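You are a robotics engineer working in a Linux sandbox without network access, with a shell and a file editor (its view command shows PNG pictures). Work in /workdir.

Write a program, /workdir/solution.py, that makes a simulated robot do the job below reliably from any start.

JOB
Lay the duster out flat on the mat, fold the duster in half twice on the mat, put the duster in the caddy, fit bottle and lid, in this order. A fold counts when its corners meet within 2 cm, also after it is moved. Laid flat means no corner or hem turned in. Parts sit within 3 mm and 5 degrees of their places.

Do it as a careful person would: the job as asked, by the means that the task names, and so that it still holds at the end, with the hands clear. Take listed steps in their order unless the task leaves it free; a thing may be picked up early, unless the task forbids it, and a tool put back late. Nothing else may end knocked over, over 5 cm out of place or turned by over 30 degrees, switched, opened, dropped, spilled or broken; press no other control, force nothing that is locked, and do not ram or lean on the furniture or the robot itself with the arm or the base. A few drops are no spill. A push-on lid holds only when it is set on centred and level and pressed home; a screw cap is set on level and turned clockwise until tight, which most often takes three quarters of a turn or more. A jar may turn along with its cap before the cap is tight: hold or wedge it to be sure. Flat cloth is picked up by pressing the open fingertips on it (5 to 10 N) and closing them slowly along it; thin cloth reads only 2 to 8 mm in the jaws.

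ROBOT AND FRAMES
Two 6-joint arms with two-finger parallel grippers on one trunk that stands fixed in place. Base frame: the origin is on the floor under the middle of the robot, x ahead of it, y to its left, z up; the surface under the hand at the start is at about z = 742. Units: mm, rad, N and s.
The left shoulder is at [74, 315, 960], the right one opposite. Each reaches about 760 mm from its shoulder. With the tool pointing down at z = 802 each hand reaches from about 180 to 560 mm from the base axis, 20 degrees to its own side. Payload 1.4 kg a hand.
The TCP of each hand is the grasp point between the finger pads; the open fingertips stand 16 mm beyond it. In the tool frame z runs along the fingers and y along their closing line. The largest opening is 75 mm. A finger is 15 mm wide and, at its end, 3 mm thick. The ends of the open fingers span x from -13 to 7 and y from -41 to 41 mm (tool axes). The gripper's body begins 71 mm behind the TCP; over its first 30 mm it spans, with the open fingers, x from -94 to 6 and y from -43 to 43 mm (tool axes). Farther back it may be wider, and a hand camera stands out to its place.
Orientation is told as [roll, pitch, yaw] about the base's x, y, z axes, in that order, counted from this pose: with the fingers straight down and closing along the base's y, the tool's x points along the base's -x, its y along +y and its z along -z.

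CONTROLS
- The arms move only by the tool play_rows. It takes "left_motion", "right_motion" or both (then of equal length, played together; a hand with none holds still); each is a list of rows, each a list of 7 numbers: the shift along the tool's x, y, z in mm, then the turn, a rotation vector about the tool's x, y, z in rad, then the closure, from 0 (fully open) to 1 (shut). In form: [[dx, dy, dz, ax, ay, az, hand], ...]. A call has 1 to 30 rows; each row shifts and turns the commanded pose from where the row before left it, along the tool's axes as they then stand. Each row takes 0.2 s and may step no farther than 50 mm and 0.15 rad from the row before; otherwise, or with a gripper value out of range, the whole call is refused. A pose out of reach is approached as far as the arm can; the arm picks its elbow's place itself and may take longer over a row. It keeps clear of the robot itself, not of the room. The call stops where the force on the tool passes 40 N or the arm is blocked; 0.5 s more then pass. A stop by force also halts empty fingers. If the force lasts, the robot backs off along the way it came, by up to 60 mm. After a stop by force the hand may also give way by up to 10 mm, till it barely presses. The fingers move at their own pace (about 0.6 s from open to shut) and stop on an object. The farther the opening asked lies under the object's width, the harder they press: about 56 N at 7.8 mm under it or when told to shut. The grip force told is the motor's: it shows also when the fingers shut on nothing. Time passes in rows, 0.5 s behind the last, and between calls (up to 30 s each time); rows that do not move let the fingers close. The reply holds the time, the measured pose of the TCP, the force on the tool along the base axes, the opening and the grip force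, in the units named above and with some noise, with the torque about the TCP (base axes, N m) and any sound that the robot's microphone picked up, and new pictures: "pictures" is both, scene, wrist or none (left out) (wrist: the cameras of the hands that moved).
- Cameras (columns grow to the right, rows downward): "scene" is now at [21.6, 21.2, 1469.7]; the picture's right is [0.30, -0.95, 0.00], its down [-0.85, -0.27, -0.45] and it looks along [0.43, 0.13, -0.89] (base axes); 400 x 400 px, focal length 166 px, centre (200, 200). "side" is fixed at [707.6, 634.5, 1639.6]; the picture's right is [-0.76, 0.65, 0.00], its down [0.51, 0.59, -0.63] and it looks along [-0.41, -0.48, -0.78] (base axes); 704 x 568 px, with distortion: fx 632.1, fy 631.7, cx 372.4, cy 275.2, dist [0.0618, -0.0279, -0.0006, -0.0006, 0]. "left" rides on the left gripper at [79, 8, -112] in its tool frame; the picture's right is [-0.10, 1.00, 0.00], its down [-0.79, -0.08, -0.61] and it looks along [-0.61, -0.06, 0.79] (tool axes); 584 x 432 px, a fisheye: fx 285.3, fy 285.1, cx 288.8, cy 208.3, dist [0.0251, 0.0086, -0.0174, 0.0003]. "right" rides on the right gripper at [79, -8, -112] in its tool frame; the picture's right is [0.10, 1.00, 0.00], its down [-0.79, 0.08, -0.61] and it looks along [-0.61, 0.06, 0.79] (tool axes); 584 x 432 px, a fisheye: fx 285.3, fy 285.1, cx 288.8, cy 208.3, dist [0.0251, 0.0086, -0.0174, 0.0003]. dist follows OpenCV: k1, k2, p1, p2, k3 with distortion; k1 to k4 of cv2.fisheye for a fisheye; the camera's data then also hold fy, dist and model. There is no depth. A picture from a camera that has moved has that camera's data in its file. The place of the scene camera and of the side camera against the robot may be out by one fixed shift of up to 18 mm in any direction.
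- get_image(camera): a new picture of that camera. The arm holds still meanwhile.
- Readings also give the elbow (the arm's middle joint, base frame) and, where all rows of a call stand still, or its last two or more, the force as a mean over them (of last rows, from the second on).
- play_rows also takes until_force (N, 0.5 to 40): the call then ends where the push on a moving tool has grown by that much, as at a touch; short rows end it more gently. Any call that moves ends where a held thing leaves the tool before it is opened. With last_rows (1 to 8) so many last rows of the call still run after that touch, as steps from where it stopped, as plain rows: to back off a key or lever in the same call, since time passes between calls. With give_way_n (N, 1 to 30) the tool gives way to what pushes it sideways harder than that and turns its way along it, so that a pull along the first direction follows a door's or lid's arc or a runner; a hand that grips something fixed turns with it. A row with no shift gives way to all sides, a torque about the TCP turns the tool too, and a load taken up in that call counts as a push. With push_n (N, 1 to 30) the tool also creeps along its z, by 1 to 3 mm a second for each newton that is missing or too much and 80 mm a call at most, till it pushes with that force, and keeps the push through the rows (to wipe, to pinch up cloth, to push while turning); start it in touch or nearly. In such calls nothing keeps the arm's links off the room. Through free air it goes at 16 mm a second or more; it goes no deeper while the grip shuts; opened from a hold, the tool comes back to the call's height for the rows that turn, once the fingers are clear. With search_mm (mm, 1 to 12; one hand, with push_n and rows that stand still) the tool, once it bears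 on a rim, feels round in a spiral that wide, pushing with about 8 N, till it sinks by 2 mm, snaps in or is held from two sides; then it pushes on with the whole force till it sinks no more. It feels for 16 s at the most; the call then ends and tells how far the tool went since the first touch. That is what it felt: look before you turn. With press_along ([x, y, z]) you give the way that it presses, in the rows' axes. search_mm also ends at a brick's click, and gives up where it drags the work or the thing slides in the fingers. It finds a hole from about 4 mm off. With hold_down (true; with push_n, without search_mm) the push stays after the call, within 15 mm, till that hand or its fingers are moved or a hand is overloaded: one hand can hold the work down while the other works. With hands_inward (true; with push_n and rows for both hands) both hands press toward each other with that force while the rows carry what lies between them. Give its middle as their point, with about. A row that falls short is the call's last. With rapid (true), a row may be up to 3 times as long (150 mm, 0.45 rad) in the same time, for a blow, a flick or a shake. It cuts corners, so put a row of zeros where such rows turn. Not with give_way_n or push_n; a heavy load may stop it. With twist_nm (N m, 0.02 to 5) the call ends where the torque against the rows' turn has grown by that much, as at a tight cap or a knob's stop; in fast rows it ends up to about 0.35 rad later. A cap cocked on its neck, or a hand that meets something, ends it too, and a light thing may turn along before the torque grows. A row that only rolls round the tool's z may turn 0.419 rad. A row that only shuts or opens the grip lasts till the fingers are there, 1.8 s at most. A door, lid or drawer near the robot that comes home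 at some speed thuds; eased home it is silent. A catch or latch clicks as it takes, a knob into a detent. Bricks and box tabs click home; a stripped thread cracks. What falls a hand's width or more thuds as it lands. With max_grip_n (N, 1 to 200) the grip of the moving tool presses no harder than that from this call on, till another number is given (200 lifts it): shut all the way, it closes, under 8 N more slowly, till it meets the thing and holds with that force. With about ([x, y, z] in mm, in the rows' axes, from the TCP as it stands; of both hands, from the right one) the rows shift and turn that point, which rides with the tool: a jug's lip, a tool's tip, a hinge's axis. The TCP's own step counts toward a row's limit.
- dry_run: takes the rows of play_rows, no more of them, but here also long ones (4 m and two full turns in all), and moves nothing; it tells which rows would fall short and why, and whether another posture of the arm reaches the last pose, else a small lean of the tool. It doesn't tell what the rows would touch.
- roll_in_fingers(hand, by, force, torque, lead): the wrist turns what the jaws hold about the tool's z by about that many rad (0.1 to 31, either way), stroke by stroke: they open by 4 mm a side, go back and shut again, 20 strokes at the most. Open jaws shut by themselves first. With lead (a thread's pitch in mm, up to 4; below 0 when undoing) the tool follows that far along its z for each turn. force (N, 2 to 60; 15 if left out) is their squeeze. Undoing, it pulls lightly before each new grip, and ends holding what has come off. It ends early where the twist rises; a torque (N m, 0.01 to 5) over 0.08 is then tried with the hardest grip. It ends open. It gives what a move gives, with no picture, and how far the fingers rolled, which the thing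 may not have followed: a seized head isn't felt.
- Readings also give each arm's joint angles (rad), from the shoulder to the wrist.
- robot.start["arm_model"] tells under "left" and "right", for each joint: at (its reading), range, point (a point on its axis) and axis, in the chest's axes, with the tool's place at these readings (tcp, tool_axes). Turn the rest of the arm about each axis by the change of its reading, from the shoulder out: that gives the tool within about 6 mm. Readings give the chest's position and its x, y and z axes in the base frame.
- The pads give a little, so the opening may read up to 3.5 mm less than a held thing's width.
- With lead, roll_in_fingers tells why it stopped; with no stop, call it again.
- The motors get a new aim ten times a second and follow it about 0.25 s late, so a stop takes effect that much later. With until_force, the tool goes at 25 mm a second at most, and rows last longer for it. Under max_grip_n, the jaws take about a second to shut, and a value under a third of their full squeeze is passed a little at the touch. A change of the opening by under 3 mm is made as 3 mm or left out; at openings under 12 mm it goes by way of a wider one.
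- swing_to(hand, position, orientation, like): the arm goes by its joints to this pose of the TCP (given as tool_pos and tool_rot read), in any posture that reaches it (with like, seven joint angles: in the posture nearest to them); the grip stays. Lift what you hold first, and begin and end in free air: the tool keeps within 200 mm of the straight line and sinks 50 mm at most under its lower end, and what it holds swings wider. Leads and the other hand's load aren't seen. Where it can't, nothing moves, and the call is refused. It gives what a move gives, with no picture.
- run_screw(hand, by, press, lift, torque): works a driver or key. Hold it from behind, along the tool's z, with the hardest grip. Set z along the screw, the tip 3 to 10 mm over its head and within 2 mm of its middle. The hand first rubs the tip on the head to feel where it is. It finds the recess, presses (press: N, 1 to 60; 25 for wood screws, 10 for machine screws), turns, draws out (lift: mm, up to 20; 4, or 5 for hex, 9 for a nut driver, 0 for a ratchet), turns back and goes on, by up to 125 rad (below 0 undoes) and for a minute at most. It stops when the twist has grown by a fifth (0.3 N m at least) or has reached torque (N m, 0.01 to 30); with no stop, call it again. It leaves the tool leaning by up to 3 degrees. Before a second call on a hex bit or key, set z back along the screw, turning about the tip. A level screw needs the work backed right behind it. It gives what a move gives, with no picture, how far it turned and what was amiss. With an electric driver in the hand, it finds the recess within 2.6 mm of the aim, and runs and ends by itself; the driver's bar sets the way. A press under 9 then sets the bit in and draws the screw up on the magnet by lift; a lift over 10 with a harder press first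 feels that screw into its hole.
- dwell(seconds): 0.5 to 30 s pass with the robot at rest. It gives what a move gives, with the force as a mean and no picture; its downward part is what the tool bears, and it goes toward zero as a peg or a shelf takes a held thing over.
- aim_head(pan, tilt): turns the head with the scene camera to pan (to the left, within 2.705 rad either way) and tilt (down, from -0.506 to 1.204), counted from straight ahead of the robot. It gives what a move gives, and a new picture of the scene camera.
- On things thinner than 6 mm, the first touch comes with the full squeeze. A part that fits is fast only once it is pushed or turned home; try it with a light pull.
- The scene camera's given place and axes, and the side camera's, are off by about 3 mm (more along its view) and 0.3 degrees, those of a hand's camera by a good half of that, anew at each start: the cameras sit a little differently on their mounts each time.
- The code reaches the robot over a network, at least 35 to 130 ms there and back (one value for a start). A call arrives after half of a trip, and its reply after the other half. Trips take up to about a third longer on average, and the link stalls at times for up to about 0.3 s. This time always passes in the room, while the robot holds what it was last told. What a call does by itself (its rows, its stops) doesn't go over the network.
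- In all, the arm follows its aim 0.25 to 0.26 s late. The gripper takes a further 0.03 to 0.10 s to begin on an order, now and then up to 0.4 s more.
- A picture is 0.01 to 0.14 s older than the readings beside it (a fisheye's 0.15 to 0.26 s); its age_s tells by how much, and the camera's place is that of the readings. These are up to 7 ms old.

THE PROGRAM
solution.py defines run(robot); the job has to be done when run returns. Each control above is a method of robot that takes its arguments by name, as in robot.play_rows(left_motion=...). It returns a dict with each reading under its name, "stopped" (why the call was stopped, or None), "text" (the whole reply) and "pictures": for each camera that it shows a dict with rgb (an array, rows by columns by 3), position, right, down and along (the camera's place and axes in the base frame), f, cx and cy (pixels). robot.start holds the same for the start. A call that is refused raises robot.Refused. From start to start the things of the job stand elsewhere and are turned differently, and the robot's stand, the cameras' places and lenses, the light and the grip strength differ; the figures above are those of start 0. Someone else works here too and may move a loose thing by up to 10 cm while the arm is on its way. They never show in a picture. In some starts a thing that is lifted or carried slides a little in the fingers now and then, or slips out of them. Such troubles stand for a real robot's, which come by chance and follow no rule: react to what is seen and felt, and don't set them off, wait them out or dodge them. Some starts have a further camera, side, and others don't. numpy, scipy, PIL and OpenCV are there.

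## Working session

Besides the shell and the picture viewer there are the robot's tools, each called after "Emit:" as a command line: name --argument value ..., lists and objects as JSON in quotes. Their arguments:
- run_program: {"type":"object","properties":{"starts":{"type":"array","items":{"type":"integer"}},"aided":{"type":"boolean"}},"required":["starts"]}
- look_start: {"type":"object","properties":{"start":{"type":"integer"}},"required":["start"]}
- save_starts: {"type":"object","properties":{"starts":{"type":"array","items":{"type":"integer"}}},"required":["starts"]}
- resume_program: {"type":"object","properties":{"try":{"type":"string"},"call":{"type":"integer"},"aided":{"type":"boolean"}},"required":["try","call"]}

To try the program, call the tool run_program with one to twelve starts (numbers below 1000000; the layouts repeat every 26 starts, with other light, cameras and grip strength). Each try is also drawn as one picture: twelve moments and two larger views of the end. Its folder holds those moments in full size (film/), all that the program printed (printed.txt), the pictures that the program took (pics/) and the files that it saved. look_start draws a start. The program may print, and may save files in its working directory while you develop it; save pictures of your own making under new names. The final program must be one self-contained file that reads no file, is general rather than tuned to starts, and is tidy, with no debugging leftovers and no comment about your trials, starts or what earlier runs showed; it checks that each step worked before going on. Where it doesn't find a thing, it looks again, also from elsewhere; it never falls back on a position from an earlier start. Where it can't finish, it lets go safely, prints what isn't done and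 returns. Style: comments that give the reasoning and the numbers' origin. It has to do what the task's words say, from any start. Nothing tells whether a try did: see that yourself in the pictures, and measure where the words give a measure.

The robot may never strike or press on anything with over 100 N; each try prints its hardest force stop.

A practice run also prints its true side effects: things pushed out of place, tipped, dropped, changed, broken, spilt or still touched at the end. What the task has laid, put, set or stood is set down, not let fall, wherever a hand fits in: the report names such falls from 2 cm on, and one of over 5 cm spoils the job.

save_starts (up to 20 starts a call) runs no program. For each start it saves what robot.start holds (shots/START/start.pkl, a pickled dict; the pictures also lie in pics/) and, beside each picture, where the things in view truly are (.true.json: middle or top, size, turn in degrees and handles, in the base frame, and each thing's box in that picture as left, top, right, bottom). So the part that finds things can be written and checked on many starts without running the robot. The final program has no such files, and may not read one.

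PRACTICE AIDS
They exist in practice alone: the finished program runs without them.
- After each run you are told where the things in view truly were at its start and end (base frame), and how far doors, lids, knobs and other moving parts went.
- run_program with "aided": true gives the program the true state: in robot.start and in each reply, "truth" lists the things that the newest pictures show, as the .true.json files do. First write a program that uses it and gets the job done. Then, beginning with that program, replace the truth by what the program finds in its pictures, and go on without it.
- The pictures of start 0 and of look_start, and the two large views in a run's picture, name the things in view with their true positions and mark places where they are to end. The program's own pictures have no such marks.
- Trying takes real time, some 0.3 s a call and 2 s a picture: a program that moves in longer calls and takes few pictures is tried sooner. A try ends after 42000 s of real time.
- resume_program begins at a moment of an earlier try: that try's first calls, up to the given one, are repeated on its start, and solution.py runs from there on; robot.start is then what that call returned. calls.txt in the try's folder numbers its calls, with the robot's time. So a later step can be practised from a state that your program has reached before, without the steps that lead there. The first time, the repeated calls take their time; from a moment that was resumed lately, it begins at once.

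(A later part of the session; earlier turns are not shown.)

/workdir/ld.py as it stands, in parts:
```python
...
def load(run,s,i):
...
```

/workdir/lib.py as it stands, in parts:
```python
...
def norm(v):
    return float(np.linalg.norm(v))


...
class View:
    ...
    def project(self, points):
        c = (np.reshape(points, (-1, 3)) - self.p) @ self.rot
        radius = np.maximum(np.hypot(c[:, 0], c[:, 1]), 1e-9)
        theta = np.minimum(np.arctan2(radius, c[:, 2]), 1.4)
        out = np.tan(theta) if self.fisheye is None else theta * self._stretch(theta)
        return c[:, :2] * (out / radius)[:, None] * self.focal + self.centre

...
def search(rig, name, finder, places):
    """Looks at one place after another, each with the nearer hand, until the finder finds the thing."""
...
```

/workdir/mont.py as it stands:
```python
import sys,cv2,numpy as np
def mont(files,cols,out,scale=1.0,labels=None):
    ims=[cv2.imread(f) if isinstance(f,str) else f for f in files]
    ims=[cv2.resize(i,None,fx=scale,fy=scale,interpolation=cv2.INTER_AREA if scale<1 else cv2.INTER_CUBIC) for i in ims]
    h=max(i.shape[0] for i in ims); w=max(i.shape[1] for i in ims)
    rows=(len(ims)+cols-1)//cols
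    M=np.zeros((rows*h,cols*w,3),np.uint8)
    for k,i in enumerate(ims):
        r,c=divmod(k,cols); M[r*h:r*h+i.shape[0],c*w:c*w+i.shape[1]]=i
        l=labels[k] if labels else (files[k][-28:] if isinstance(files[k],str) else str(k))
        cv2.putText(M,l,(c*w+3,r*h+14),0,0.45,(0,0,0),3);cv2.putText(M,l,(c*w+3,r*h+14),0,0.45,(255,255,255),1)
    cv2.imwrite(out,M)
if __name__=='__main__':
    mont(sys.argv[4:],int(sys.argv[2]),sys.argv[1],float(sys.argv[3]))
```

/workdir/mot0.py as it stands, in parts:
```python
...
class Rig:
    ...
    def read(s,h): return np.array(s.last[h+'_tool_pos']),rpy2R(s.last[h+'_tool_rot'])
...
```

```bash
cd /workdir; grep -H "SHORT" runs/047_*/dev.txt | cut -c1-420; cat pv.py; cat ld.py; cat e19r.py e19.py
```

```text
runs/047_start65/dev.txt:[53 120s] SHORT ["row 1 (row 1: the arm can't take that pose from this posture; short by 0.0 mm and 0.087 rad)"] gap 97.71 [[0.245, 1.216, 0.86, 0.884, 1.203, 1.024], [0.348, 1.039, 1.111, 0.684, 1.399, -0.609]]
runs/047_start65/dev.txt:[219 491s] SHORT ['row 3 (row 3: the arm would meet the other arm; short by 7.0 mm and 0.087 rad)'] gap -2.76 [[1.0, 0.588, 1.664, 0.486, 1.856, 0.39], [0.284, 1.276, 0.667, 0.936, 1.272, 0.272]]
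runs/047_start65/dev.txt:[220 492s] SHORT ['row 2 (row 2: the arm would meet the other arm; short by 7.0 mm and 0.017 rad)'] gap -2.56 [[0.999, 0.588, 1.66, 0.487, 1.856, 0.368], [0.282, 1.28, 0.646, 0.953, 1.224, 0.272]]
runs/047_start65/dev.txt:[221 493s] SHORT ['row 2 (row 2: the arm would meet the other arm; short by 3.0 mm and 0.017 rad)'] gap -2.31 [[1.0, 0.589, 1.658, 0.488, 1.856, 0.368], [0.28, 1.291, 0.667, 0.96, 1.183, 0.273]]
runs/047_start65/dev.txt:[318 694s] SHORT ["row 1 (row 1: the arm can't take that pose from this posture; short by 0.0 mm and 0.07 rad)"] gap 4.64 [[0.818, 0.403, 2.672, -0.759, 1.728, -0.959], [0.805, 0.452, 2.611, -0.696, 1.278, -1.738]]
runs/047_start68/dev.txt:[149 354s] SHORT ['row 3 (row 3: the arm would meet the other arm; short by 8.0 mm and 0.035 rad)'] gap 2.13 [[1.04, 1.073, 1.06, 1.085, 1.804, 0.788], [0.171, 1.335, 0.576, 1.138, 1.265, 0.449]]
runs/047_start68/dev.txt:[150 355s] SHORT ['row 2 (row 2: the arm would meet the other arm; short by 13.0 mm and 0.017 rad)'] gap 2.34 [[1.041, 1.07, 1.063, 1.081, 1.805, 0.788], [0.181, 1.322, 0.602, 1.106, 1.247, 0.465]]
runs/047_start68/dev.txt:[151 356s] SHORT ['row 2 (row 2: the arm would meet the other arm; short by 29.0 mm and 0.122 rad)'] gap -0.41 [[1.042, 1.072, 1.06, 1.082, 1.805, 0.789], [0.184, 1.333, 0.583, 1.114, 1.244, 0.47]]
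runs/047_start68/dev.txt:[153 359s] SHORT ['row 1 (row 1: the arm would meet the other arm; short by 30.0 mm and 0.017 rad)'] gap 2.70 [[1.043, 1.054, 1.072, 1.078, 1.824, 0.792], [0.174, 1.305, 0.629, 1.125, 1.236, 0.463]]
runs/047_start68/dev.txt:[155 361s] SHORT ['row 1 (row 1: the arm would meet the other arm; short by 6.0 mm and 0.0 rad)'] gap -3.93 [[1.058, 1.026, 1.027, 1.11, 1.82, 0.807], [0.147, 1.236, 0.636, 1.191, 1.223, 0.438]]
runs/047_start68/dev.txt:[399 936s] SHORT ['row 2 (row 2: the arm would meet the other arm; short by 3.0 mm and 0.017 rad)'] gap 4.81 [[1.039, 1.064, 1.077, 1.075, 1.807, 0.786], [0.185, 1.321, 0.603, 1.115, 1.265, 0.226]]
runs/047_start68/dev.txt:[400 937s] SHORT ['row 2 (row 2: the arm would meet the other arm; short by 7.0 mm and 0.017 rad)'] gap 0.70 [[1.041, 1.064, 1.075, 1.073, 1.809, 0.786], [0.202, 1.323, 0.598, 1.107, 1.242, 0.246]]
runs/047_start68/dev.txt:[401 938s] SHORT ['row 2 (row 2: the arm would meet the other arm; short by 10.0 mm and 0.07 rad)'] gap 0.24 [[1.041, 1.062, 1.079, 1.068, 1.809, 0.786], [0.205, 1.319, 0.612, 1.091, 1.228, 0.255]]
runs/047_start68/dev.txt:[403 941s] SHORT ['row 1 (row 1: the arm would meet the other arm; short by 30.0 mm and 0.017 rad)'] gap 3.19 [[1.041, 1.057, 1.075, 1.087, 1.831, 0.783], [0.194, 1.308, 0.635, 1.102, 1.215, 0.252]]
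runs/047_start68/dev.txt:[405 943s] SHORT ['row 1 (row 1: the arm would meet the other arm; short by 14.0 mm and 0.017 rad)'] gap 2.02 [[1.052, 1.025, 1.062, 1.092, 1.822, 0.801], [0.165, 1.246, 0.647, 1.179, 1.205, 0.224]]
runs/047_start69/dev.txt:[203 439s] SHORT ["row 1 (row 1: the arm can't take that pose from this posture; short by 0.0 mm and 0.087 rad)"] gap 2.13 [[0.864, 0.363, 2.551, -0.241, 1.918, -1.056], [0.86, 0.6, 2.633, -0.997, 1.161, -1.728]]
runs/047_start69/dev.txt:[384 856s] SHORT [] gap 42.24 [[0.264, 0.431, 1.58, 1.13, 1.559, -0.233], [0.602, 1.116, 0.666, 0.366, 1.501, 0.622]]
runs/047_start70/dev.txt:[65 144s] SHORT [] gap -0.30 [[0.486, 0.615, 1.96, 0.533, 1.583, -0.334], [0.645, 1.069, 1.077, 0.894, 1.555, -1.571]]
runs/047_start70/dev.txt:[414 886s] SHORT [] gap 14.95 [[0.628, 0.524, 2.118, 0.495, 1.514, -0.936], [0.707, 0.573, 2.022, 0.499, 1.508, -0.612]]
runs/047_start71/dev.txt:[193 440s] SHORT ['row 5 (row 5: the arm would meet the other arm; short by 3.0 mm and 0.0 rad)'] gap -14.98 [[0.836, 0.56, 2.05, 0.522, 1.57, -0.129], [0.693, 0.429, 2.278, 0.469, 1.545, -0.466]]
runs/047_start72/dev.txt:[129 294s] SHORT ["row 10 (row 10: the arm would meet the robot's body; short by 4.0 mm and 0.0 rad)"] gap 24.78 [[0.079, 1.084, 1.07, 0.991, 1.564, 1.147], [1.122, 1.202, 0.826, 0.956, 0.974, -1.366]]
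runs/047_start73/dev.txt:[367 796s] SHORT ['row 2 (row 2: the arm would meet the other arm; short by 26.0 mm and 0.052 rad)'] gap 4.60 [[0.003, 1.155, 0.907, 1.077, 1.552, 0.012], [1.164, 1.256, 0.731, 0.713, 1.07, -0.821]]
import sys,glob,re
from ld import *
# pv.py run cols s,s regex : views whose label matches, cropped about the duster
run,cols,starts,pat=sys.argv[1],int(sys.argv[2]),sys.argv[3].split(','),sys.argv[4]
after=sys.argv[5] if len(sys.argv)>5 else None; N=int(sys.argv[6]) if len(sys.argv)>6 else 99; SZ=int(sys.argv[7]) if len(sys.argv)>7 else 300
ims=[];labs=[]
for s in starts:
    s,_,occ=s.partition(':'); occ=int(occ or 0); on=after is None; n=0
    for l in open(f'runs/{run}_start{s}/dev.txt'):
        if not on and re.search(after,l): on=occ==0; occ-=1
        m=re.search(r'\] view (\d+) (\S+) (\w*)',l)
        if not(on and m and re.search(pat,m[2]+' '+m[3])) or n>=N: continue
        n+=1; i=int(m[1]); v=load(run,s,i); uv=v.project(v.C)
        c=v.project(np.array(v.truth['duster']['centre'])+v.off)[0]
        H=int(v.focal[0]*175/norm(np.array(v.truth['duster']['centre'])+v.off-v.p)); H=min(H,200)
        if 'side' not in v.label and 'scene' not in v.label: c=np.clip(c,(H,H),(584-H,432-H))
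        k=SZ/2/H; im=cv2.resize(cv2.getRectSubPix(v.rgb[:,:,::-1].copy(),(2*H,2*H),tuple(map(float,c))),None,fx=k,fy=k,interpolation=cv2.INTER_CUBIC); uv=(uv-c+H)*k
        im=cv2.resize(im,(SZ,SZ))
        for j,p in enumerate(uv): cv2.putText(im,str(j),tuple(int(np.clip(x,-99,999))+d for x,d in zip(p,(-4,4))),0,.4,(0,0,255),1)
        ims.append(im); labs.append(f'{s} {i} {v.label} {getattr(v,"hand","")}')
    while len(ims)%cols and N<99: ims.append(np.zeros((SZ,SZ,3),np.uint8)); labs.append('')
mont(ims,cols,'v/a.png',1.0,labs)
import pickle,glob,cv2,numpy as np
from lib import *
from mont import mont
def load(run,s,i):
    d=glob.glob(f'runs/{run}_start{s}')[0]
    if i<0: i+=len(glob.glob(d+'/views/*.png'))
    im=cv2.imread(f'{d}/views/{i:03d}.png')
    if im is None: return None
    dd,label,tr,calls,mat=pickle.load(open(f'{d}/views/{i:03d}.pkl','rb'))
    v=object.__new__(View); v.__dict__.update(dd); v.rgb=im[:,:,::-1].copy()
    v.smooth=cv2.GaussianBlur(v.rgb.astype(np.float32),(0,0),0.7); v.share=v.smooth/(v.smooth.sum(2,keepdims=True)+20)
    if hasattr(v,'covered'): v.covered=np.unpackbits(v.covered).reshape(v.rgb.shape[:2])>0
    v.label=label; v.mat=Square(mat['centre'],mat['yaw'],mat['half']) if mat else None; v.truth={}
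    for t in tr or []: v.truth[t['name']+('T' if 'top' in t else '')]=t
    if 'matT' in v.truth and mat:
        v.off=at(v.mat.centre-np.array(v.truth['matT']['top'][:2]),0); v.C=np.array(v.truth['duster']['own_corners'])+v.off
    return v
def ortho(v,c,half=200,res=1.0,z=744):
    g=np.arange(half,-half,-res); X,Y=np.meshgrid(c[0]+g,c[1]+g,indexing='ij')
    uv=v.project(np.c_[X.ravel(),Y.ravel(),np.full(X.size,z)]).reshape(*X.shape,2).astype(np.float32)
    return cv2.remap(v.rgb[:,:,::-1].copy(),uv[...,0],uv[...,1],cv2.INTER_CUBIC), lambda p:(int(round((c[1]+half-p[1])/res)),int(round((c[0]+half-p[0])/res)))
def shown(v,half=200,res=1.0,c=None):
    im,px=ortho(v,np.array(v.truth['duster']['centre'])[:2]+v.off[:2] if c is None else c,half,res)
    im=cv2.convertScaleAbs(im,alpha=min(2.5,200/np.percentile(im[...,2],97)))
    if hasattr(v,'C'):
      for k,p in enumerate(v.C):
        q=v.on_plane(v.project(p),744)[0]; cv2.circle(im,px(q),int(7/res),(0,0,255) if p[2]<752 else (255,0,255),1)
    return im,px
def cover(v):
    if not hasattr(v,'covered'):
        uv=np.stack(np.meshgrid(np.arange(584),np.arange(432)),-1); v.covered=behind_gripper(uv,v.width)
    return v
def put_away_roll(rig, packet):
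    """Takes the folded duster by the roll of its last fold, and trails it round and over the caddy's rim.

    Hanging free it would droop and lose its shape, so its tail stays down all the way."""
    park(rig, ["left"])
    locate_caddy(rig)
    dev_packet(rig, packet, 'before', []) #DEV
    hand, caddy, out = "right", rig.caddy, packet.axes[0]
    way = min([*caddy.axes, *-caddy.axes], key=lambda axis: axis[1])
    twist = wrap(heading(way) - heading(out))
    # One finger stands on the mat before the roll and is drawn to the other, so that it gathers every layer.
    spot = Spot(packet.place((packet.half[0], 0)), out, raised=True)
    grip = min(grips_at(rig, hand, spot, -26 * out, -out, 70, drawn=True, layers=4), default=None,
               key=lambda g: g.cost + 2 * max(abs(wrap(g.stance.yaw + twist)) - 1.6, 0))
    if grip is None or not pinch(rig, {hand: grip}, lift=16):
        raise Failed("the hand got no hold on the folded duster")
    dev_packet(rig, packet, 'held', [hand]) #DEV
    # Pulled sideways by its edge, a square turns about a point 120 mm behind that; cloth lags by a seventh.
    stance = rig.arms[hand].stance
    pivot = stance.tips[:2] - 120 * out
    ahead = np.clip(cross2(caddy.centre - pivot, way) / cross2(out, way), 0, 140) if abs(twist) > 0.3 else 0
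    path = [(pivot + min(1.5 * share, 1) * ahead * out + 120 * along(heading(out) + 1.17 * share**1.5 * twist), share**1.5 * twist)
            for share in np.linspace(0.1, 1, 10)]
    turned = (path[-1][0] - caddy.centre) @ way + RIM_HALF
    aside = path[-1][0] - caddy.centre - (turned - RIM_HALF) * way
    path += [(caddy.centre + (past - RIM_HALF) * way + aside * ramp(past, 40, min(turned, 0)), twist)
             for past in np.linspace(turned, 128, 14)[1:]]
    legs = []
    for place, turn_so_far in path:
        past = (place - caddy.centre) @ way + RIM_HALF
        foremost = past + DUSTER / 4 * abs(np.sin(twist - turn_so_far))
        z = min(np.interp(foremost, (-130, -40), (772, 832)), np.interp(past, (35, 80, 105, 128), (832, 786, 766, 758)))
        legs.append(({hand: Stance(at(place, z), wrist_yaw(hand, place, stance.yaw + turn_so_far))}, 14))
    if DEV.get('stages'): #DEV
        for part in (legs[:5], legs[5:10], legs[10:13], legs[13:15], legs[15:17], legs[17:19], legs[19:21]): rig.line(*part); dev_packet(rig, packet, 'carried', [hand]) #DEV
        legs = legs[21:] #DEV
    rig.line(*legs, still=1)
    dev_packet(rig, packet, 'inside', [hand]) #DEV
    if hand not in holding(rig):
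        raise Failed("the duster slipped out of the jaws")
    rig.rub({hand: at(0 * way, 3)}, {hand: 26}, 0, 3)
    rise(rig, [hand])
    return way


_run, _put, _in, _fold0 = run, put_away, lies_in_caddy, folded
VARS = [dict(bite=72), dict(bite=62), dict(roll=1), dict(bite=72), dict(bite=62), dict(bite=54)]
def put_away(rig, packet):
    n = DEV['n'] = DEV.get('n', -1) + 1
    V = DEV['V'] = VARS[(DEV['var'] + 2 * n) % len(VARS)]; say('VARIANT', V)
    if V.get('roll'): dev_pk(rig, 'before', [], -packet.axes[1])
    return (put_away_roll if V.get('roll') else _put)(rig, packet)
def lies_in_caddy(rig, way):
    seen = _in(rig, way); good = gaps(rig).max() < 24; say('VERDICT seen', seen, 'true', gaps(rig).max())
    return good
def folded(duster, way, folds):
    box = _fold0(duster, way, folds)
    if box is None and folds == 2 and gaps(DEV['rig']).max() < 40: say('ACCEPTED by truth'); return duster.rectangle(way)
    return box
def run(robot):
    DEV['limit'] = 950
    try: _run(Spy(robot))
    except TimeUp: say('TIME UP')
```

```bash
cd /workdir; cat f1.py; python3 f1.py 047; grep -hE "\] (plan|drape) " runs/047_*/dev.txt | cut -c1-220
```

```text
import sys,glob,re,numpy as np
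for d in sorted(glob.glob(f'runs/{sys.argv[1]}_start*')):
    L=open(d+'/dev.txt').read().split('\n'); last=None;flat=None;pin=[]
    for l in L:
        m=re.search(r'\] view \d+ (\S+).*(\[\[.*\]\])',l)
        if m: last=np.array(eval(m[2]),float); lab=m[1]
        if m and lab=='draped': dr=last
        if 'flat?' in l: flat=l.split('flat?')[1][:62]; fc=last
        if 'PINCH' in l: pin=pin[-1:]+[re.search(r'PINCH (\w).*Spot \[(.*?)\].*own (\d) (\S+).*err \[(.*?)\]',l)]
        if 'lifted [' in l: w=l.split('lifted')[1]
        if '] drape' in l: way=np.array([float(x) for x in re.search(r'way \[(.*?)\]',l)[1].split()])/100; tw=re.search(r'twist (\S+)',l)[1]; run=re.search(r'run (\d+)',l)[1]
        if 'FOLD' in l and float(re.search(r'size \[\s*\S+\s+(\S+?)\s*\]',l)[1])>250:
            ax=np.array([-way[1],way[0]]); out=[]
            o=np.argsort(last[:,:2]@ax)
            for pair in (o[:2],o[2:]):
                a,b=pair[np.argsort(last[pair,2])]; e=last[b]-last[a]; out.append('[%3d %3d z%d/%d]'%(e[:2]@way,e[:2]@ax,last[a,2]-742,last[b,2]-742))
            print(d[-2:],l.split(']')[0][-4:],'near/far top-bottom (way,far)',*out,'w',w,'tw',tw,run,'own',[p[4] for p in pin],'diag %.0f'%(np.linalg.norm(fc[0]-fc[2])-np.linalg.norm(fc[1]-fc[3])),'z',(fc[:,2]-742).astype(int),flat)
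62 536s near/far top-bottom (way,far) [  9  12 z1/3] [  6   8 z1/4] w  [2.6, 2.3] tw 1.40 240 own ['138.76', '146.70'] diag 13 z [1 6 1 1]  lack [4.8 5.3 9.8 0.3] bulge [1.5 4.1 1.8 2.2] out -16.47 yaw
63 554s near/far top-bottom (way,far) [ -1   0 z4/11] [  3 -10 z6/19] w  [2.0, 2.0] tw 1.24 240 own ['142.53', '142.02'] diag 9 z [ 1  1  1 18]  lack [ 5.3 13.8 11.   6.8] bulge [6.5 3.5 4.1 2.2] out -16.49
64 258s near/far top-bottom (way,far) [  0  11 z1/1] [ -6   9 z1/2] w  [2.0, 2.4] tw 1.40 240 own ['146.10', '147.63'] diag 5 z [2 1 1 3]  lack [5.2 5.3 3.3 2.2] bulge [2.3 3.4 4.7 2.8] out -24.95 yaw
64 409s near/far top-bottom (way,far) [ -2   5 z2/3] [-14   5 z1/1] w  [2.0, 2.0] tw 1.39 240 own ['146.56', '146.85'] diag 0 z [1 1 1 1]  lack [4.1 5.6 7.  1.6] bulge [2.8 2.5 3.1 4.5] out -18.99 yaw
65 646s near/far top-bottom (way,far) [ -1  -3 z1/3] [ -1  -6 z2/4] w  [2.3, 2.3] tw 1.24 190 own ['144.74', '147.94'] diag 5 z [1 1 1 1]  lack [ 4.7 11.5  6.2  3. ] bulge [ 2.3 11.1  4.3  3. ] out -3
66 262s near/far top-bottom (way,far) [ -5   9 z1/2] [  0   8 z1/8] w  [2.2, 2.0] tw 1.43 240 own ['143.04', '141.05'] diag -10 z [1 9 1 1]  lack [4.5 6.9 6.3 6.4] bulge [5.6 5.7 2.6 2.5] out -1.06 yaw 
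67 281s near/far top-bottom (way,far) [ -2  17 z1/3] [-14 -26 z1/9] w  [2.2, 2.4] tw 1.53 240 own ['145.83', '141.09'] diag 22 z [2 1 1 1]  lack [13.1  3.5  5.4 12.9] bulge [ 6.7  3.   2.8 10.1] out -8
67 883s near/far top-bottom (way,far) [ -2   5 z1/2] [ -9   4 z3/9] w  [2.2, 2.4] tw 1.38 240 own ['141.15', '144.55'] diag 11 z [ 1  1 10  1]  lack [ 4.1  7.4  8.3 10.3] bulge [4.9 3.9 5.4 2.7] out -7.32 
69 397s near/far top-bottom (way,far) [  3  13 z1/19] [  4   5 z2/8] w  [1.9, 2.7] tw 1.42 240 own ['139.40', '147.28'] diag 11 z [ 5 16  1  1]  lack [1.4 4.8 5.5 1.2] bulge [3.5 2.5 7.3 3. ] out -20.32 yaw
69 873s near/far top-bottom (way,far) [ -5  20 z3/19] [ 33  22 z1/1] w  [2.1, 7.7] tw 1.30 240 own ['140.47', '144.41'] diag 10 z [ 1  9  3 17]  lack [5.  3.4 7.2 4. ] bulge [3.8 3.9 2.1 2.1] out -17.13 yaw
70 262s near/far top-bottom (way,far) [ 14  20 z2/4] [  5  -9 z4/15] w  [2.1, 2.1] tw 1.23 240 own ['142.67', '144.18'] diag 21 z [ 1 14  1  1]  lack [0.9 4.8 8.1 5.2] bulge [ 2.4 11.6  4.3  2.9] out -38.45
72 371s near/far top-bottom (way,far) [ -4   9 z3/13] [ -3  -5 z1/3] w  [2.1, 2.3] tw 1.34 240 own ['143.51', '147.58'] diag 3 z [ 5 13  1  1]  lack [4.9 8.7 8.7 9.4] bulge [3.5 2.2 3.7 6.3] out -22.85 yaw
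73 449s near/far top-bottom (way,far) [ -4   7 z1/1] [ 16   1 z1/11] w  [2.2, 2.2] tw 1.37 240 own ['145.20', '140.02'] diag -8 z [12  1  1  3]  lack [3.5 6.4 9.4 5.6] bulge [5.2 1.7 2.8 3.9] out -28.98 yaw
73 901s near/far top-bottom (way,far) [ -3  -1 z1/3] [  2  -2 z1/3] w  [2.2, 2.0] tw 1.28 240 own ['144.96', '145.55'] diag 12 z [ 1 18  3  1]  lack [5.3 3.1 7.8 5.6] bulge [2.4 2.8 3.3 6.7] out -25.74 yaw
[218 490s] plan 4.61 [('left', array([439.88680712, 199.28598495, 742.        ]), -1.58, -0.0), ('right', array([437.59323442, -62.9216073 , 742.        ]), -1.24, -0.0)]
[228 514s] drape [445.  50.] twist 1.40 way [-17.5 -98.5] run 240 width 262.22 cost 1.54
[238 519s] plan 4.73 [('left', array([484.49371298, 192.73385999, 742.        ]), -1.55, -0.0), ('right', array([490.53393117, -67.56486208, 742.        ]), -1.3, -0.0)]
[247 532s] drape [480.  -0.] twist 1.24 way [-30.1 -95.4] run 240 width 262.37 cost 1.48
[100 217s] plan 4.80 [('left', array([447.75158335, 249.70147184, 742.        ]), -1.57, -0.0), ('right', array([448.37481833, -13.87801277, 742.        ]), -1.17, -0.0)]
[109 235s] drape [445.  50.] twist 1.40 way [-17.  -98.5] run 240 width 265.58 cost 1.56
[168 365s] plan 4.58 [('left', array([466.55042383, 240.47686749, 742.        ]), -1.56, -0.0), ('right', array([470.36044202, -24.56883354, 742.        ]), -1.21, -0.0)]
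[178 386s] drape [445.  31.] twist 1.39 way [-17.  -98.5] run 240 width 266.07 cost 1.49
[200 451s] plan 5.26 [('left', array([461.44243996,  94.91277635, 742.        ]), -1.76, -0.0), ('right', array([ 412.93990371, -162.93075861,  742.        ]), -1.43, -0.0)]
[209 471s] drape [445.  -0.] twist 1.45 way [-29.7 -95.5] run 190 width 261.37 cost 1.60
[270 600s] plan 4.58 [('left', array([440.77562378, 111.44469729, 742.        ]), -1.54, -0.0), ('right', array([ 447.94339387, -150.3210299 ,  742.        ]), -1.43, -0.0)]
[280 624s] drape [445.  -0.] twist 1.24 way [-29.7 -95.5] run 190 width 262.86 cost 1.49
[98 217s] plan 5.21 [('left', array([400.50478469, 154.63626316, 742.        ]), -1.74, -0.0), ('right', array([ 355.54247974, -105.0984534 ,  742.        ]), -1.22, -0.0)]
[107 237s] drape [445. -50.] twist 1.43 way [-30.7 -95.2] run 240 width 265.60 cost 1.03
[106 237s] plan 4.94 [('left', array([466.93215387, 190.2383436 , 742.        ]), -1.7, -0.0), ('right', array([432.25854045, -69.84246128, 742.        ]), -1.25, -0.0)]
[115 257s] drape [445.  50.] twist 1.53 way [-17.3 -98.5] run 240 width 264.38 cost 1.56
[383 841s] plan 4.14 [('left', array([457.64946081, 171.25718533, 742.        ]), -1.56, -0.0), ('right', array([460.8435585 , -90.50961763, 742.        ]), -1.32, -0.0)]
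[392 861s] drape [445.  -0.] twist 1.38 way [-17.3 -98.5] run 240 width 263.79 cost 1.27
[131 310s] plan 3.90 [('left', array([440.30370177,  87.46564087, 742.        ]), -1.51, -0.0), ('right', array([ 457.51342242, -174.68969234,  742.        ]), -1.49, -0.0)]
[140 336s] drape [445. -50.] twist 1.21 way [-28.9 -95.7] run 240 width 262.72 cost 1.07
[380 892s] plan 4.50 [('left', array([455.55802459, 161.36376142, 742.        ]), -1.56, -0.0), ('right', array([458.06521806, -98.0641676 , 742.        ]), -1.33, -0.0)]
[390 919s] drape [445. -50.] twist 1.27 way [-28.9 -95.7] run 240 width 261.44 cost 1.05
[155 349s] plan 5.00 [('left', array([437.33764843, 202.74237145, 742.        ]), -1.6, -0.0), ('right', array([430.89182449, -60.6383088 , 742.        ]), -1.23, -0.0)]
[165 373s] drape [445.  50.] twist 1.42 way [-17.2 -98.5] run 240 width 252.46 cost 1.91
[371 824s] plan 5.14 [('left', array([439.08519684, 185.54228321, 742.        ]), -1.61, -0.0), ('right', array([429.60142623, -77.43627786, 742.        ]), -1.26, -0.0)]
[381 847s] drape [445.  -5.] twist 1.30 way [-29.8 -95.4] run 240 width 264.15 cost 1.19
[102 220s] plan 3.75 [('left', array([462.90236187, 116.66674624, 742.        ]), -1.53, -0.0), ('right', array([ 473.72046698, -144.6759878 ,  742.        ]), -1.44, -0.0)]
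[112 240s] drape [445. -50.] twist 1.23 way [-29.3 -95.6] run 240 width 262.57 cost 0.98
[149 331s] plan 4.66 [('left', array([386.99576938, 218.58148572, 742.        ]), -1.52, -0.0), ('right', array([401.05507311, -40.38613105, 742.        ]), -1.15, -0.0)]
[158 348s] drape [445.  50.] twist 1.34 way [-17.1 -98.5] run 240 width 260.35 cost 1.71
[194 409s] plan 4.85 [('left', array([410.23061189, 249.82526   , 742.        ]), -1.54, -0.0), ('right', array([417.37210211, -12.65413226, 742.        ]), -1.12, -0.0)]
[203 427s] drape [445.  34.] twist 1.37 way [-17.2 -98.5] run 240 width 261.58 cost 1.45
[400 860s] plan 4.73 [('left', array([386.36497575, 277.9390564 , 742.        ]), -1.45, -0.0), ('right', array([418.13199562,  17.02895702, 742.        ]), -1.08, -0.0)]
[409 879s] drape [445.  34.] twist 1.28 way [-17.2 -98.5] run 240 width 264.84 cost 1.46
```

```bash
cd /workdir; cat src/p01_geometry.py | sed -n 1,279p
```

```text
import re
from itertools import product

import cv2
import numpy as np
from scipy import ndimage
from scipy.optimize import least_squares, lsq_linear
from scipy.spatial.transform import Rotation

# ----------------------------------------------------------------------------
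# Geometry and kinematics (mm, rad)
# ----------------------------------------------------------------------------

MAT_Z = 742.0       # top of the mat, from the task
TABLE_Z = 740.0     # the mat is 2 mm thick
MAT_HALF = 210.0    # the mat is 420 mm square
TIP = 16.0          # the fingertips stand this far beyond the TCP
OPENING = 75.0
UP = np.array([0.0, 0.0, 1.0])
FINGERS_DOWN = np.diag([-1.0, 1.0, -1.0])   # tool axes at roll = pitch = yaw = 0
SIDE = {"left": 1, "right": -1}
OTHER = {"left": "right", "right": "left"}

# Joint ranges of robot.start["arm_model"] (its third joint is locked and left
# out), less a margin for the friction lead that is added to every command.
JOINT_MIN = np.array([-2.50, -1.45, 0.60, -1.49, 0.10, -2.00])   # the elbow is straight at 0.24
JOINT_MAX = np.array([2.50, 2.00, 2.95, 1.49, 3.04, 2.00])
SPARE, MARGIN = 14.0, 0.07      # of reach and of each joint's range, as the true arm differs by some mm and degrees


class Failed(Exception):
    """A step cannot be finished; the text says why."""


class Knocked(Failed):
    """The robot stopped a move because the arm met something or lost its load."""


def turn(vector):
    return cv2.Rodrigues(np.array(vector, float))[0]


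def turn_vector(matrix):
    return Rotation.from_matrix(matrix).as_rotvec()


def norm(v):
    return float(np.linalg.norm(v))


def unit(v):
    return np.asarray(v, float) / max(norm(v), 1e-9)


def heading(v):
    return float(np.arctan2(v[1], v[0]))


def along(angle):
    return np.array([np.cos(angle), np.sin(angle)])


def left_of(v):
    return np.array([-v[1], v[0]])


def wrap(angle, period=2 * np.pi):
    return (angle + period / 2) % period - period / 2


def at(xy, z):
    return np.array([xy[0], xy[1], z], float)


def ramp(value, bad, good):
    """0 at `bad` and beyond, 1 at `good` and beyond."""
    return np.clip((value - bad) / (good - bad), 0, 1)


def cross2(a, b):
    return a[..., 0] * b[..., 1] - a[..., 1] * b[..., 0]


def arm_base(hand):
    """Where the first joint's upright axis passes the shoulder's height."""
    return np.array([60.0, 300.0 * SIDE[hand], 960.0])


def forward(hand, q):
    """TCP, tool axes, and a point and the axis of each joint.

    The link lengths are the distances between the axes in arm_model."""
    s = SIDE[hand]
    links = [((0, 0, 0), (0, 0, -s), q[0]),
             ((20, 0, 0), (0, 1, 0), q[1]),
             ((0, 0, 264), (0, 1, 0), q[2] - np.pi / 2),
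             ((245, 0, 60), (0, 1, 0), q[3]),
             ((74, 0, 0), (0, 0, s), q[4] - np.pi / 2),
             ((0, 0, 0), (-s, 0, 0), q[5])]
    p, rot, points, axes = arm_base(hand), np.eye(3), [], []
    for offset, axis, angle in links:
        p = p + rot @ offset
        points.append(p)
        axes.append(rot @ axis)
        rot = rot @ turn(np.multiply(axis, angle))
    tool = rot @ np.array([[0, 0, 1], [0, 1, 0], [-1, 0, 0]])
    return p + rot @ (166.3, 0, -44), tool, np.array(points), np.array(axes)


def inverse(hand, p, rot):
    """Joint angles (elbow up) and the reach in mm that is left to spare."""
    s = SIDE[hand]
    wrist = p - 44 * rot[:, 0] - 166.3 * rot[:, 2] - arm_base(hand)
    azimuth = heading(wrist)
    out = at(along(azimuth), 0)
    across = np.array([-out[1], out[0], 0.0])
    z = rot[:, 2]
    pitch = np.arctan2(-z[2], z @ out)
    r = np.hypot(*wrist[:2]) - 20 - 74 * np.cos(pitch)
    h = wrist[2] + 74 * np.sin(pitch)
    upper, fore, span = 264.0, np.hypot(245, 60), np.hypot(r, h)
    bend = np.arccos(np.clip((span**2 - upper**2 - fore**2) / (2 * upper * fore), -1, 1))
    shoulder = np.arctan2(r, h) - np.arctan2(fore * np.sin(bend), upper + fore * np.cos(bend))
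    elbow = bend + np.arctan2(60, 245)
    x0 = -np.sin(pitch) * out - np.cos(pitch) * UP
    y0 = np.array([z[1] * x0[2] - z[2] * x0[1], z[2] * x0[0] - z[0] * x0[2], z[0] * x0[1] - z[1] * x0[0]])
    roll = np.arctan2(rot[:, 0] @ y0, rot[:, 0] @ x0)
    q = [-s * azimuth, shoulder, elbow, pitch - shoulder - elbow + np.pi / 2,
         np.pi / 2 + s * np.arcsin(np.clip(z @ across, -1, 1)), -s * roll]
    return np.array(q), upper + fore - span


def reaches(hand, p, rot, spare=SPARE, margin=MARGIN):
    q, left = inverse(hand, p, rot)
    return left >= spare and np.all(q >= JOINT_MIN + margin) and np.all(q <= JOINT_MAX - margin)


# Balls that cover a hand, as x, y, z in the tool's axes and radius: from the task's
# figures for the fingers, body and camera, and the pictures for the rest.
HAND_BALLS = np.array([(-8, 0, -22, 24), (-24, 0, -55, 38), (-44, 0, -88, 52), (-44, 52, -80, 26),
                       (-44, -52, -80, 26), (-80, 29, -86, 21), (-80, -29, -86, 21), (-8, 29, -86, 21), (-8, -29, -86, 21),
                       (-44, 0, -135, 40), (35, 0, -118, 22), (84, 0, -116, 24)], float)
FINGER_BALLS = np.array([(-3, 30, 0, 22), (-3, -30, 0, 22), (-25, 44, -45, 26), (-25, -44, -45, 26)], float)   # open


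def balls(hand, q):
    """Balls that cover the hand, wrist and arm at these joint angles: x, y, z, radius."""
    p, rot, points, axes = forward(hand, q)
    shoulder, elbow, wrist, last = points[1:5]
    arm = [last, last + 62 * SIDE[hand] * axes[4]] + [*np.linspace(wrist, elbow, 5), (shoulder + elbow) / 2, shoulder]
    radii = [44, 44, 52, 62, 64, 64, 62, 44, 44]    # the forearm is cranked, so it needs larger ones
    return np.vstack([np.c_[p + HAND_BALLS[:, :3] @ rot.T, HAND_BALLS[:, 3]], np.c_[arm, radii]])


def gap(a, b):
    """The least distance between two sets of balls."""
    return float((np.linalg.norm(a[:, None, :3] - b[:, :3], axis=2) - a[:, None, 3] - b[:, 3]).min())


def body_gap(hand, q):
    """How clear an arm keeps of its own shoulder and of the beam that carries it.

    The robot cuts a move short of these; the sizes are fitted to where dry_run says so."""
    p, rot = forward(hand, q)[:2]
    shape = np.vstack([np.c_[p + FINGER_BALLS[:, :3] @ rot.T, FINGER_BALLS[:, 3]], balls(hand, q)])
    beam = np.hypot(np.maximum(shape[:, 0] - 175, 0), np.maximum(shape[:, 2] - 870, 0)) - shape[:, 3]
    return min(beam[:-1].min(), gap(shape[:len(FINGER_BALLS) + len(HAND_BALLS)], shape[-2:]) - 22)


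def bearing(hand, p):
    return heading(np.asarray(p)[:2] - arm_base(hand)[:2])


def facing(yaw, pitch=0.0, roll=0.0):
    """Fingers down, closing across the heading `yaw`, then swung forward by `pitch` and to the left by `roll`.

    The hand's camera is at the back and looks along that heading."""
    return turn(yaw * UP) @ turn([0, -pitch, 0]) @ turn([roll, 0, 0]) @ FINGERS_DOWN


class Stance:
    """Where the middle of the fingertips is (x = -3, z = 16 in the tool) and how the hand faces."""

    def __init__(self, tips, yaw, pitch=0.0, roll=0.0):
        self.tips, self.yaw, self.pitch, self.roll = np.array(tips, float), float(yaw), float(pitch), float(roll)

    def moved(self, shift):
        return Stance(self.tips + shift, self.yaw, self.pitch, self.roll)

    def raised_to(self, z):
        return self.moved((z - self.tips[2]) * UP)

    def swung(self, way):
        """The fingers swung further toward this level direction, by its length in rad."""
        ahead = along(self.yaw)
        return Stance(self.tips, self.yaw, self.pitch + way @ ahead, self.roll + way @ left_of(ahead))

    def pointing(self):
        return facing(self.yaw, self.pitch, self.roll)[:, 2]

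    def leant(self, hand, lean):
        rot = turn(at(lean * along(bearing(hand, self.tips) - np.pi / 2), 0)) @ facing(self.yaw, self.pitch, self.roll)
        return self.tips - rot @ (-3, 0, TIP), rot

    def lean(self, hand):
        """How far the hand must swing away from its shoulder to get there; None if it cannot."""
        for high in np.arange(0, 1.75, 0.1):
            if reaches(hand, *self.leant(hand, high)):
                low = max(high - 0.1, 0)
                for _ in range(5 if high else 0):
                    middle = (low + high) / 2
                    low, high = (low, middle) if reaches(hand, *self.leant(hand, middle)) else (middle, high)
                return high
        return None

    def eased(self, hand):
        """Turned back about the fingers where the last joint would pass its end stop."""
        stance = self
        for _ in range(3):
            p, rot = stance.leant(hand, 0)
            last = inverse(hand, p, rot)[0][5]
            if abs(last) <= 1.905:
                break
            rot = rot @ turn(SIDE[hand] * (last - np.clip(last, -1.9, 1.9)) * UP)
            stance = stance_of(self.tips - rot @ (-3, 0, TIP), rot)
        return stance

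    def pose(self, hand):
        """The tool's pose; for a place that is too far, or too near the robot, at the nearest one that will do."""
        stance = self.eased(hand)
        for _ in range(20):
            pose = stance.leant(hand, 0)
            if inverse(hand, *pose)[1] < SPARE:
                pose = stance.leant(hand, stance.lean(hand) or 0)
            if not reaches(hand, *pose):
                pose = within_range(hand, *pose)
            lacking = -body_gap(hand, inverse(hand, *pose)[0]) if stance.tips[0] < 380 else 0
            if lacking <= 0:
                break
            stance = stance.moved((lacking + 1, 0, 0))
        return pose


def within_range(hand, p, rot):
    """The nearest pose that the joints allow. The fingertips' place goes first: 1 mm of it counts as 3 degrees."""
    low, high = np.maximum(JOINT_MIN + MARGIN, (-3, -3, 0.72, -3, -3, -3)), JOINT_MAX - MARGIN    # that elbow leaves SPARE
    q, tips = np.clip(inverse(hand, p, rot)[0], low, high), p + rot @ (-3, 0, TIP)
    for _ in range(8):
        place, tool, points, axes = forward(hand, q)
        place = place + tool @ (-3, 0, TIP)
        error, slope = np.r_[tips - place, 20 * turn_vector(rot @ tool.T)], np.vstack([np.cross(axes, place - points).T, 20 * axes.T])
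        step = lsq_linear(slope, error, (np.maximum(low - q, -0.25), np.minimum(high - q, 0.25)), method="bvls").x
        q = q + step
        if norm(step) < 0.003:
            break
    return forward(hand, q)[:2]


def backed(pose, distance):
    return pose[0] - distance * pose[1][:, 2], pose[1]


def stance_of(p, rot):
    yaw, back, roll = Rotation.from_matrix(rot @ FINGERS_DOWN).as_euler("ZYX")
    return Stance(p + rot @ (-3, 0, TIP), yaw, -back, roll)


def poses_of(stances):
    return {hand: stance.pose(hand) for hand, stance in stances.items()}


def angles_of(poses):
    return {hand: inverse(hand, *pose)[0] for hand, pose in poses.items()}


def wrist_yaw(hand, tips, yaw, most=1.8):
    """The yaw nearest to `yaw` that the last joint allows at this place."""
    home = bearing(hand, tips)
    return home + float(np.clip(wrap(yaw - home), -most, most))
```

```bash
cd /workdir; cat > rc.py <<'EOF'
import sys,glob,re
from ld import *
# close views of raised corners in otherwise flat dusters
ims=[];labs=[]
for d in sorted(glob.glob('runs/047_start*')):
    s=d[-2:]; n=0
    for l in open(d+'/dev.txt'):
        m=re.search(r'\] view (\d+) (\S+) (\w*).*(\[\[.*\]\]) (\S+)',l)
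        if not m or m[2] in('draped_side','draped_scene') or not m[3] in('left','right'): continue
        C=np.array(eval(m[4])); 
        if float(m[5])<0.97 or C[:,2].max()<753 or C[:,2].max()>765: continue
        v=load('047',s,int(m[1])); k=int(C[:,2].argmax()); p=v.C[k]; uv=v.project(p)[0]; dist=norm(p-v.p)
        if dist>330 or not(40<uv[0]<544 and 40<uv[1]<392) or v.covered[int(uv[1]),int(uv[0])]: continue
        H=int(v.focal[0]*55/dist); im=cv2.resize(cv2.getRectSubPix(v.rgb[:,:,::-1].copy(),(2*H,2*H),tuple(map(float,uv))),(220,220),interpolation=cv2.INTER_CUBIC)
        cv2.circle(im,(110,110),3,(0,0,255),1); ims.append(im); labs.append(f'{s} v{m[1]} c{k} z{int(p[2]-742)} d{int(dist)}'); n+=1
        if n>=4: break
mont(ims[:30],6,'v/a.png',1.0,labs[:30])
EOF
python3 rc.py
```

```text
(no output)
```

View /workdir/v/a.png

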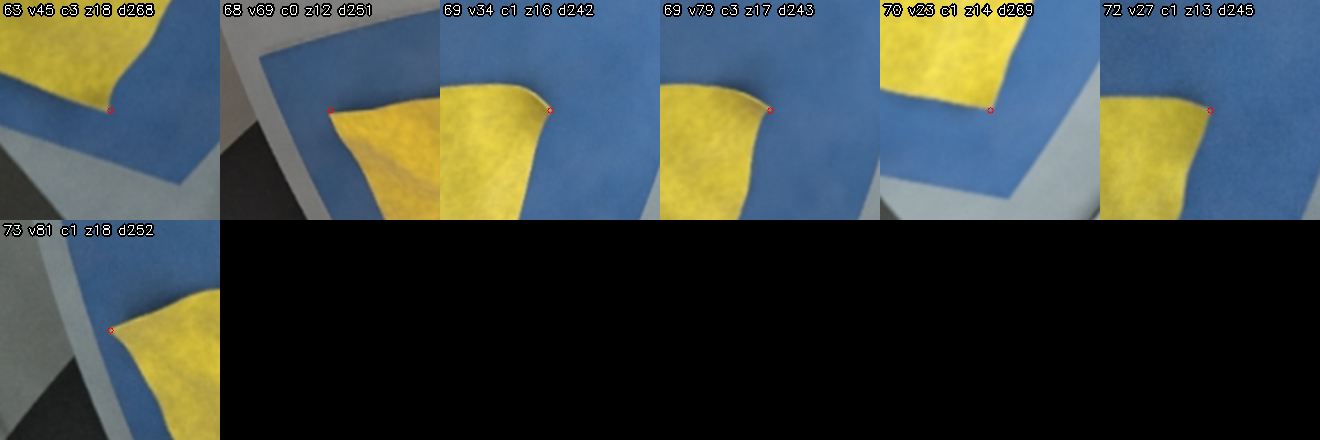

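```bash
cd /workdir; cat > f2.py <<'EOF'
import sys,glob,re,numpy as np
for d in sorted(glob.glob(f'runs/{sys.argv[1]}_start*')):
    L=open(d+'/dev.txt').read().split('\n'); last=None;flat=None;pin=[];st={}
    for l in L:
        m=re.search(r'\] view \d+ (\S+).*(\[\[.*\]\])',l)
        if m: last=np.array(eval(m[2]),float); lab=m[1]; st[lab.split('_')[0]]=last
        if 'flat?' in l: fc=last
        if '] drape' in l: way=np.array([float(x) for x in re.search(r'way \[(.*?)\]',l)[1].split()])/100; tw=float(re.search(r'twist (\S+)',l)[1])
        if 'FOLD' in l and float(re.search(r'size \[\s*\S+\s+(\S+?)\s*\]',l)[1])>250:
            ax=np.array([-way[1],way[0]]); o=np.argsort(last[:,:2]@ax); pairs=[o[:2],o[2:]]
            # the half that lay nearer the robot comes on top or below?
            rot=np.array([[np.cos(-tw),-np.sin(-tw)],[np.sin(-tw),np.cos(-tw)]]); w0=rot@way; a0=rot@ax
            out=[]
            for name,C,w,a in (('flat',fc,w0,a0),('hang',st['draped'],w0,a0),('laid',st['laid'],way,ax),('rel',last,way,ax)):
                s=name
                for p in pairs:
                    bot,top=p[np.argsort(fc[p,:2]@w0)][::-1]   # the leading half goes under
                    e=C[top]-C[bot]; s+=' [%3d %3d %3d]'%(e[:2]@w,e[:2]@a,e[2])
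                top=[p[np.argmin(fc[p,:2]@w0)] for p in pairs]; bot=[p[np.argmax(fc[p,:2]@w0)] for p in pairs]
                if name in('hang','rel'): s+=' L%d/%d'%(np.linalg.norm(C[top[0]]-C[top[1]]),np.linalg.norm(C[bot[0]]-C[bot[1]]))
                out.append(s)
            print(d[-2:],' | '.join(out))
EOF
python3 f2.py 047; python3 f2.py 046;  python3 f2.py 045
```

```text
62 flat [-291   6   0] [-295   4  -5] | hang [-17  20  -4] [-15  16   2] L290/294 | laid [  6  15   3] [  6   8   3] | rel [  9  12   2] [  6   8   3] L292/297
63 flat [-288   0   0] [-289  -8  17] | hang [ -8   0   0] [ -8  -4   9] L288/293 | laid [ -1   0   7] [  3  -9  13] | rel [ -1   0   7] [  3 -10  13] L286/296
64 flat [-294   2   1] [-295  -1   0] | hang [ -5   3   2] [-47   2 -31] L290/294 | laid [  0  11   1] [ -6   8   1] | rel [  0  11   0] [ -6   9   1] L292/294
64 flat [-295   0   0] [-297  -4   0] | hang [ -1   0  -1] [-30   3 -20] L295/293 | laid [ -2   5   0] [-10   4   0] | rel [ -2   5   1] [-14   5   0] L293/294
65 flat [-295   3   0] [-298  -7   0] | hang [ -2  -5   0] [ -3  -2   0] L294/291 | laid [ -1  -3   2] [ -1  -6   2] | rel [ -1  -3   2] [ -1  -6   2] L293/297
66 flat [-294   0   0] [-288   0   8] | hang [ -1  12   1] [-47   3   4] L288/294 | laid [ -6   9   0] [  0   8   7] | rel [ -5   9   1] [  0   8   7] L292/293
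67 flat [-296   0  -1] [-288  18   0] | hang [ -5   9   1] [-19  21 -23] L290/280 | laid [ -2  18   1] [ 14  26  -8] | rel [ -2  17   2] [ 14  26  -8] L294/282
67 flat [-290   6   0] [-293   6   9] | hang [ -2   6   6] [-35   2 -20] L285/290 | laid [ -2   6   0] [ -9   4   7] | rel [ -2   5   1] [ -9   4   6] L290/291
69 flat [-287   8  15] [-296   1   4] | hang [-16  15   6] [-35   3  11] L283/295 | laid [  3  14  18] [  4   5   6] | rel [  3  13  18] [  4   5   6] L290/297
69 flat [-289   5  16] [-290   0  -6] | hang [-24  11   6] [-71   1 -11] L279/290 | laid [ -4  19  16] [-33 -22   0] | rel [ -5  20  16] [-33 -22   0] L269/296
70 flat [-293  -3   0] [-293 -11  13] | hang [  0 -13  -1] [ -4  -3   3] L293/283 | laid [-14 -20  -3] [  4 -10  11] | rel [-14 -20  -2] [  5  -9  11] L293/282
72 flat [-288   0   8] [-295   4   0] | hang [-33   6  -1] [-13   6   5] L281/280 | laid [ -4   9  10] [  2   6  -2] | rel [ -4   9  10] [  3   5  -2] L286/290
73 flat [-291  -2   0] [-287   0   9] | hang [ -1   1  -1] [-44   5  -2] L293/289 | laid [ -4   6   0] [ 16   2  10] | rel [ -4   7   0] [ 16   1  10] L293/295
73 flat [-292 -10 -15] [-294  -2   0] | hang [-19  -9  -3] [  0  -1  -1] L293/286 | laid [ -4  -2   1] [  2  -2   2] | rel [ -3  -1   2] [  2  -2   2] L293/294
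50 flat [-296   0   1] [-297   1   3] | hang [ -2   5   0] [ -8   8   2] L296/293 | laid [ -1   4   3] [  0   3   4] | rel [  0   4   3] [  0   3   4] L297/298
```

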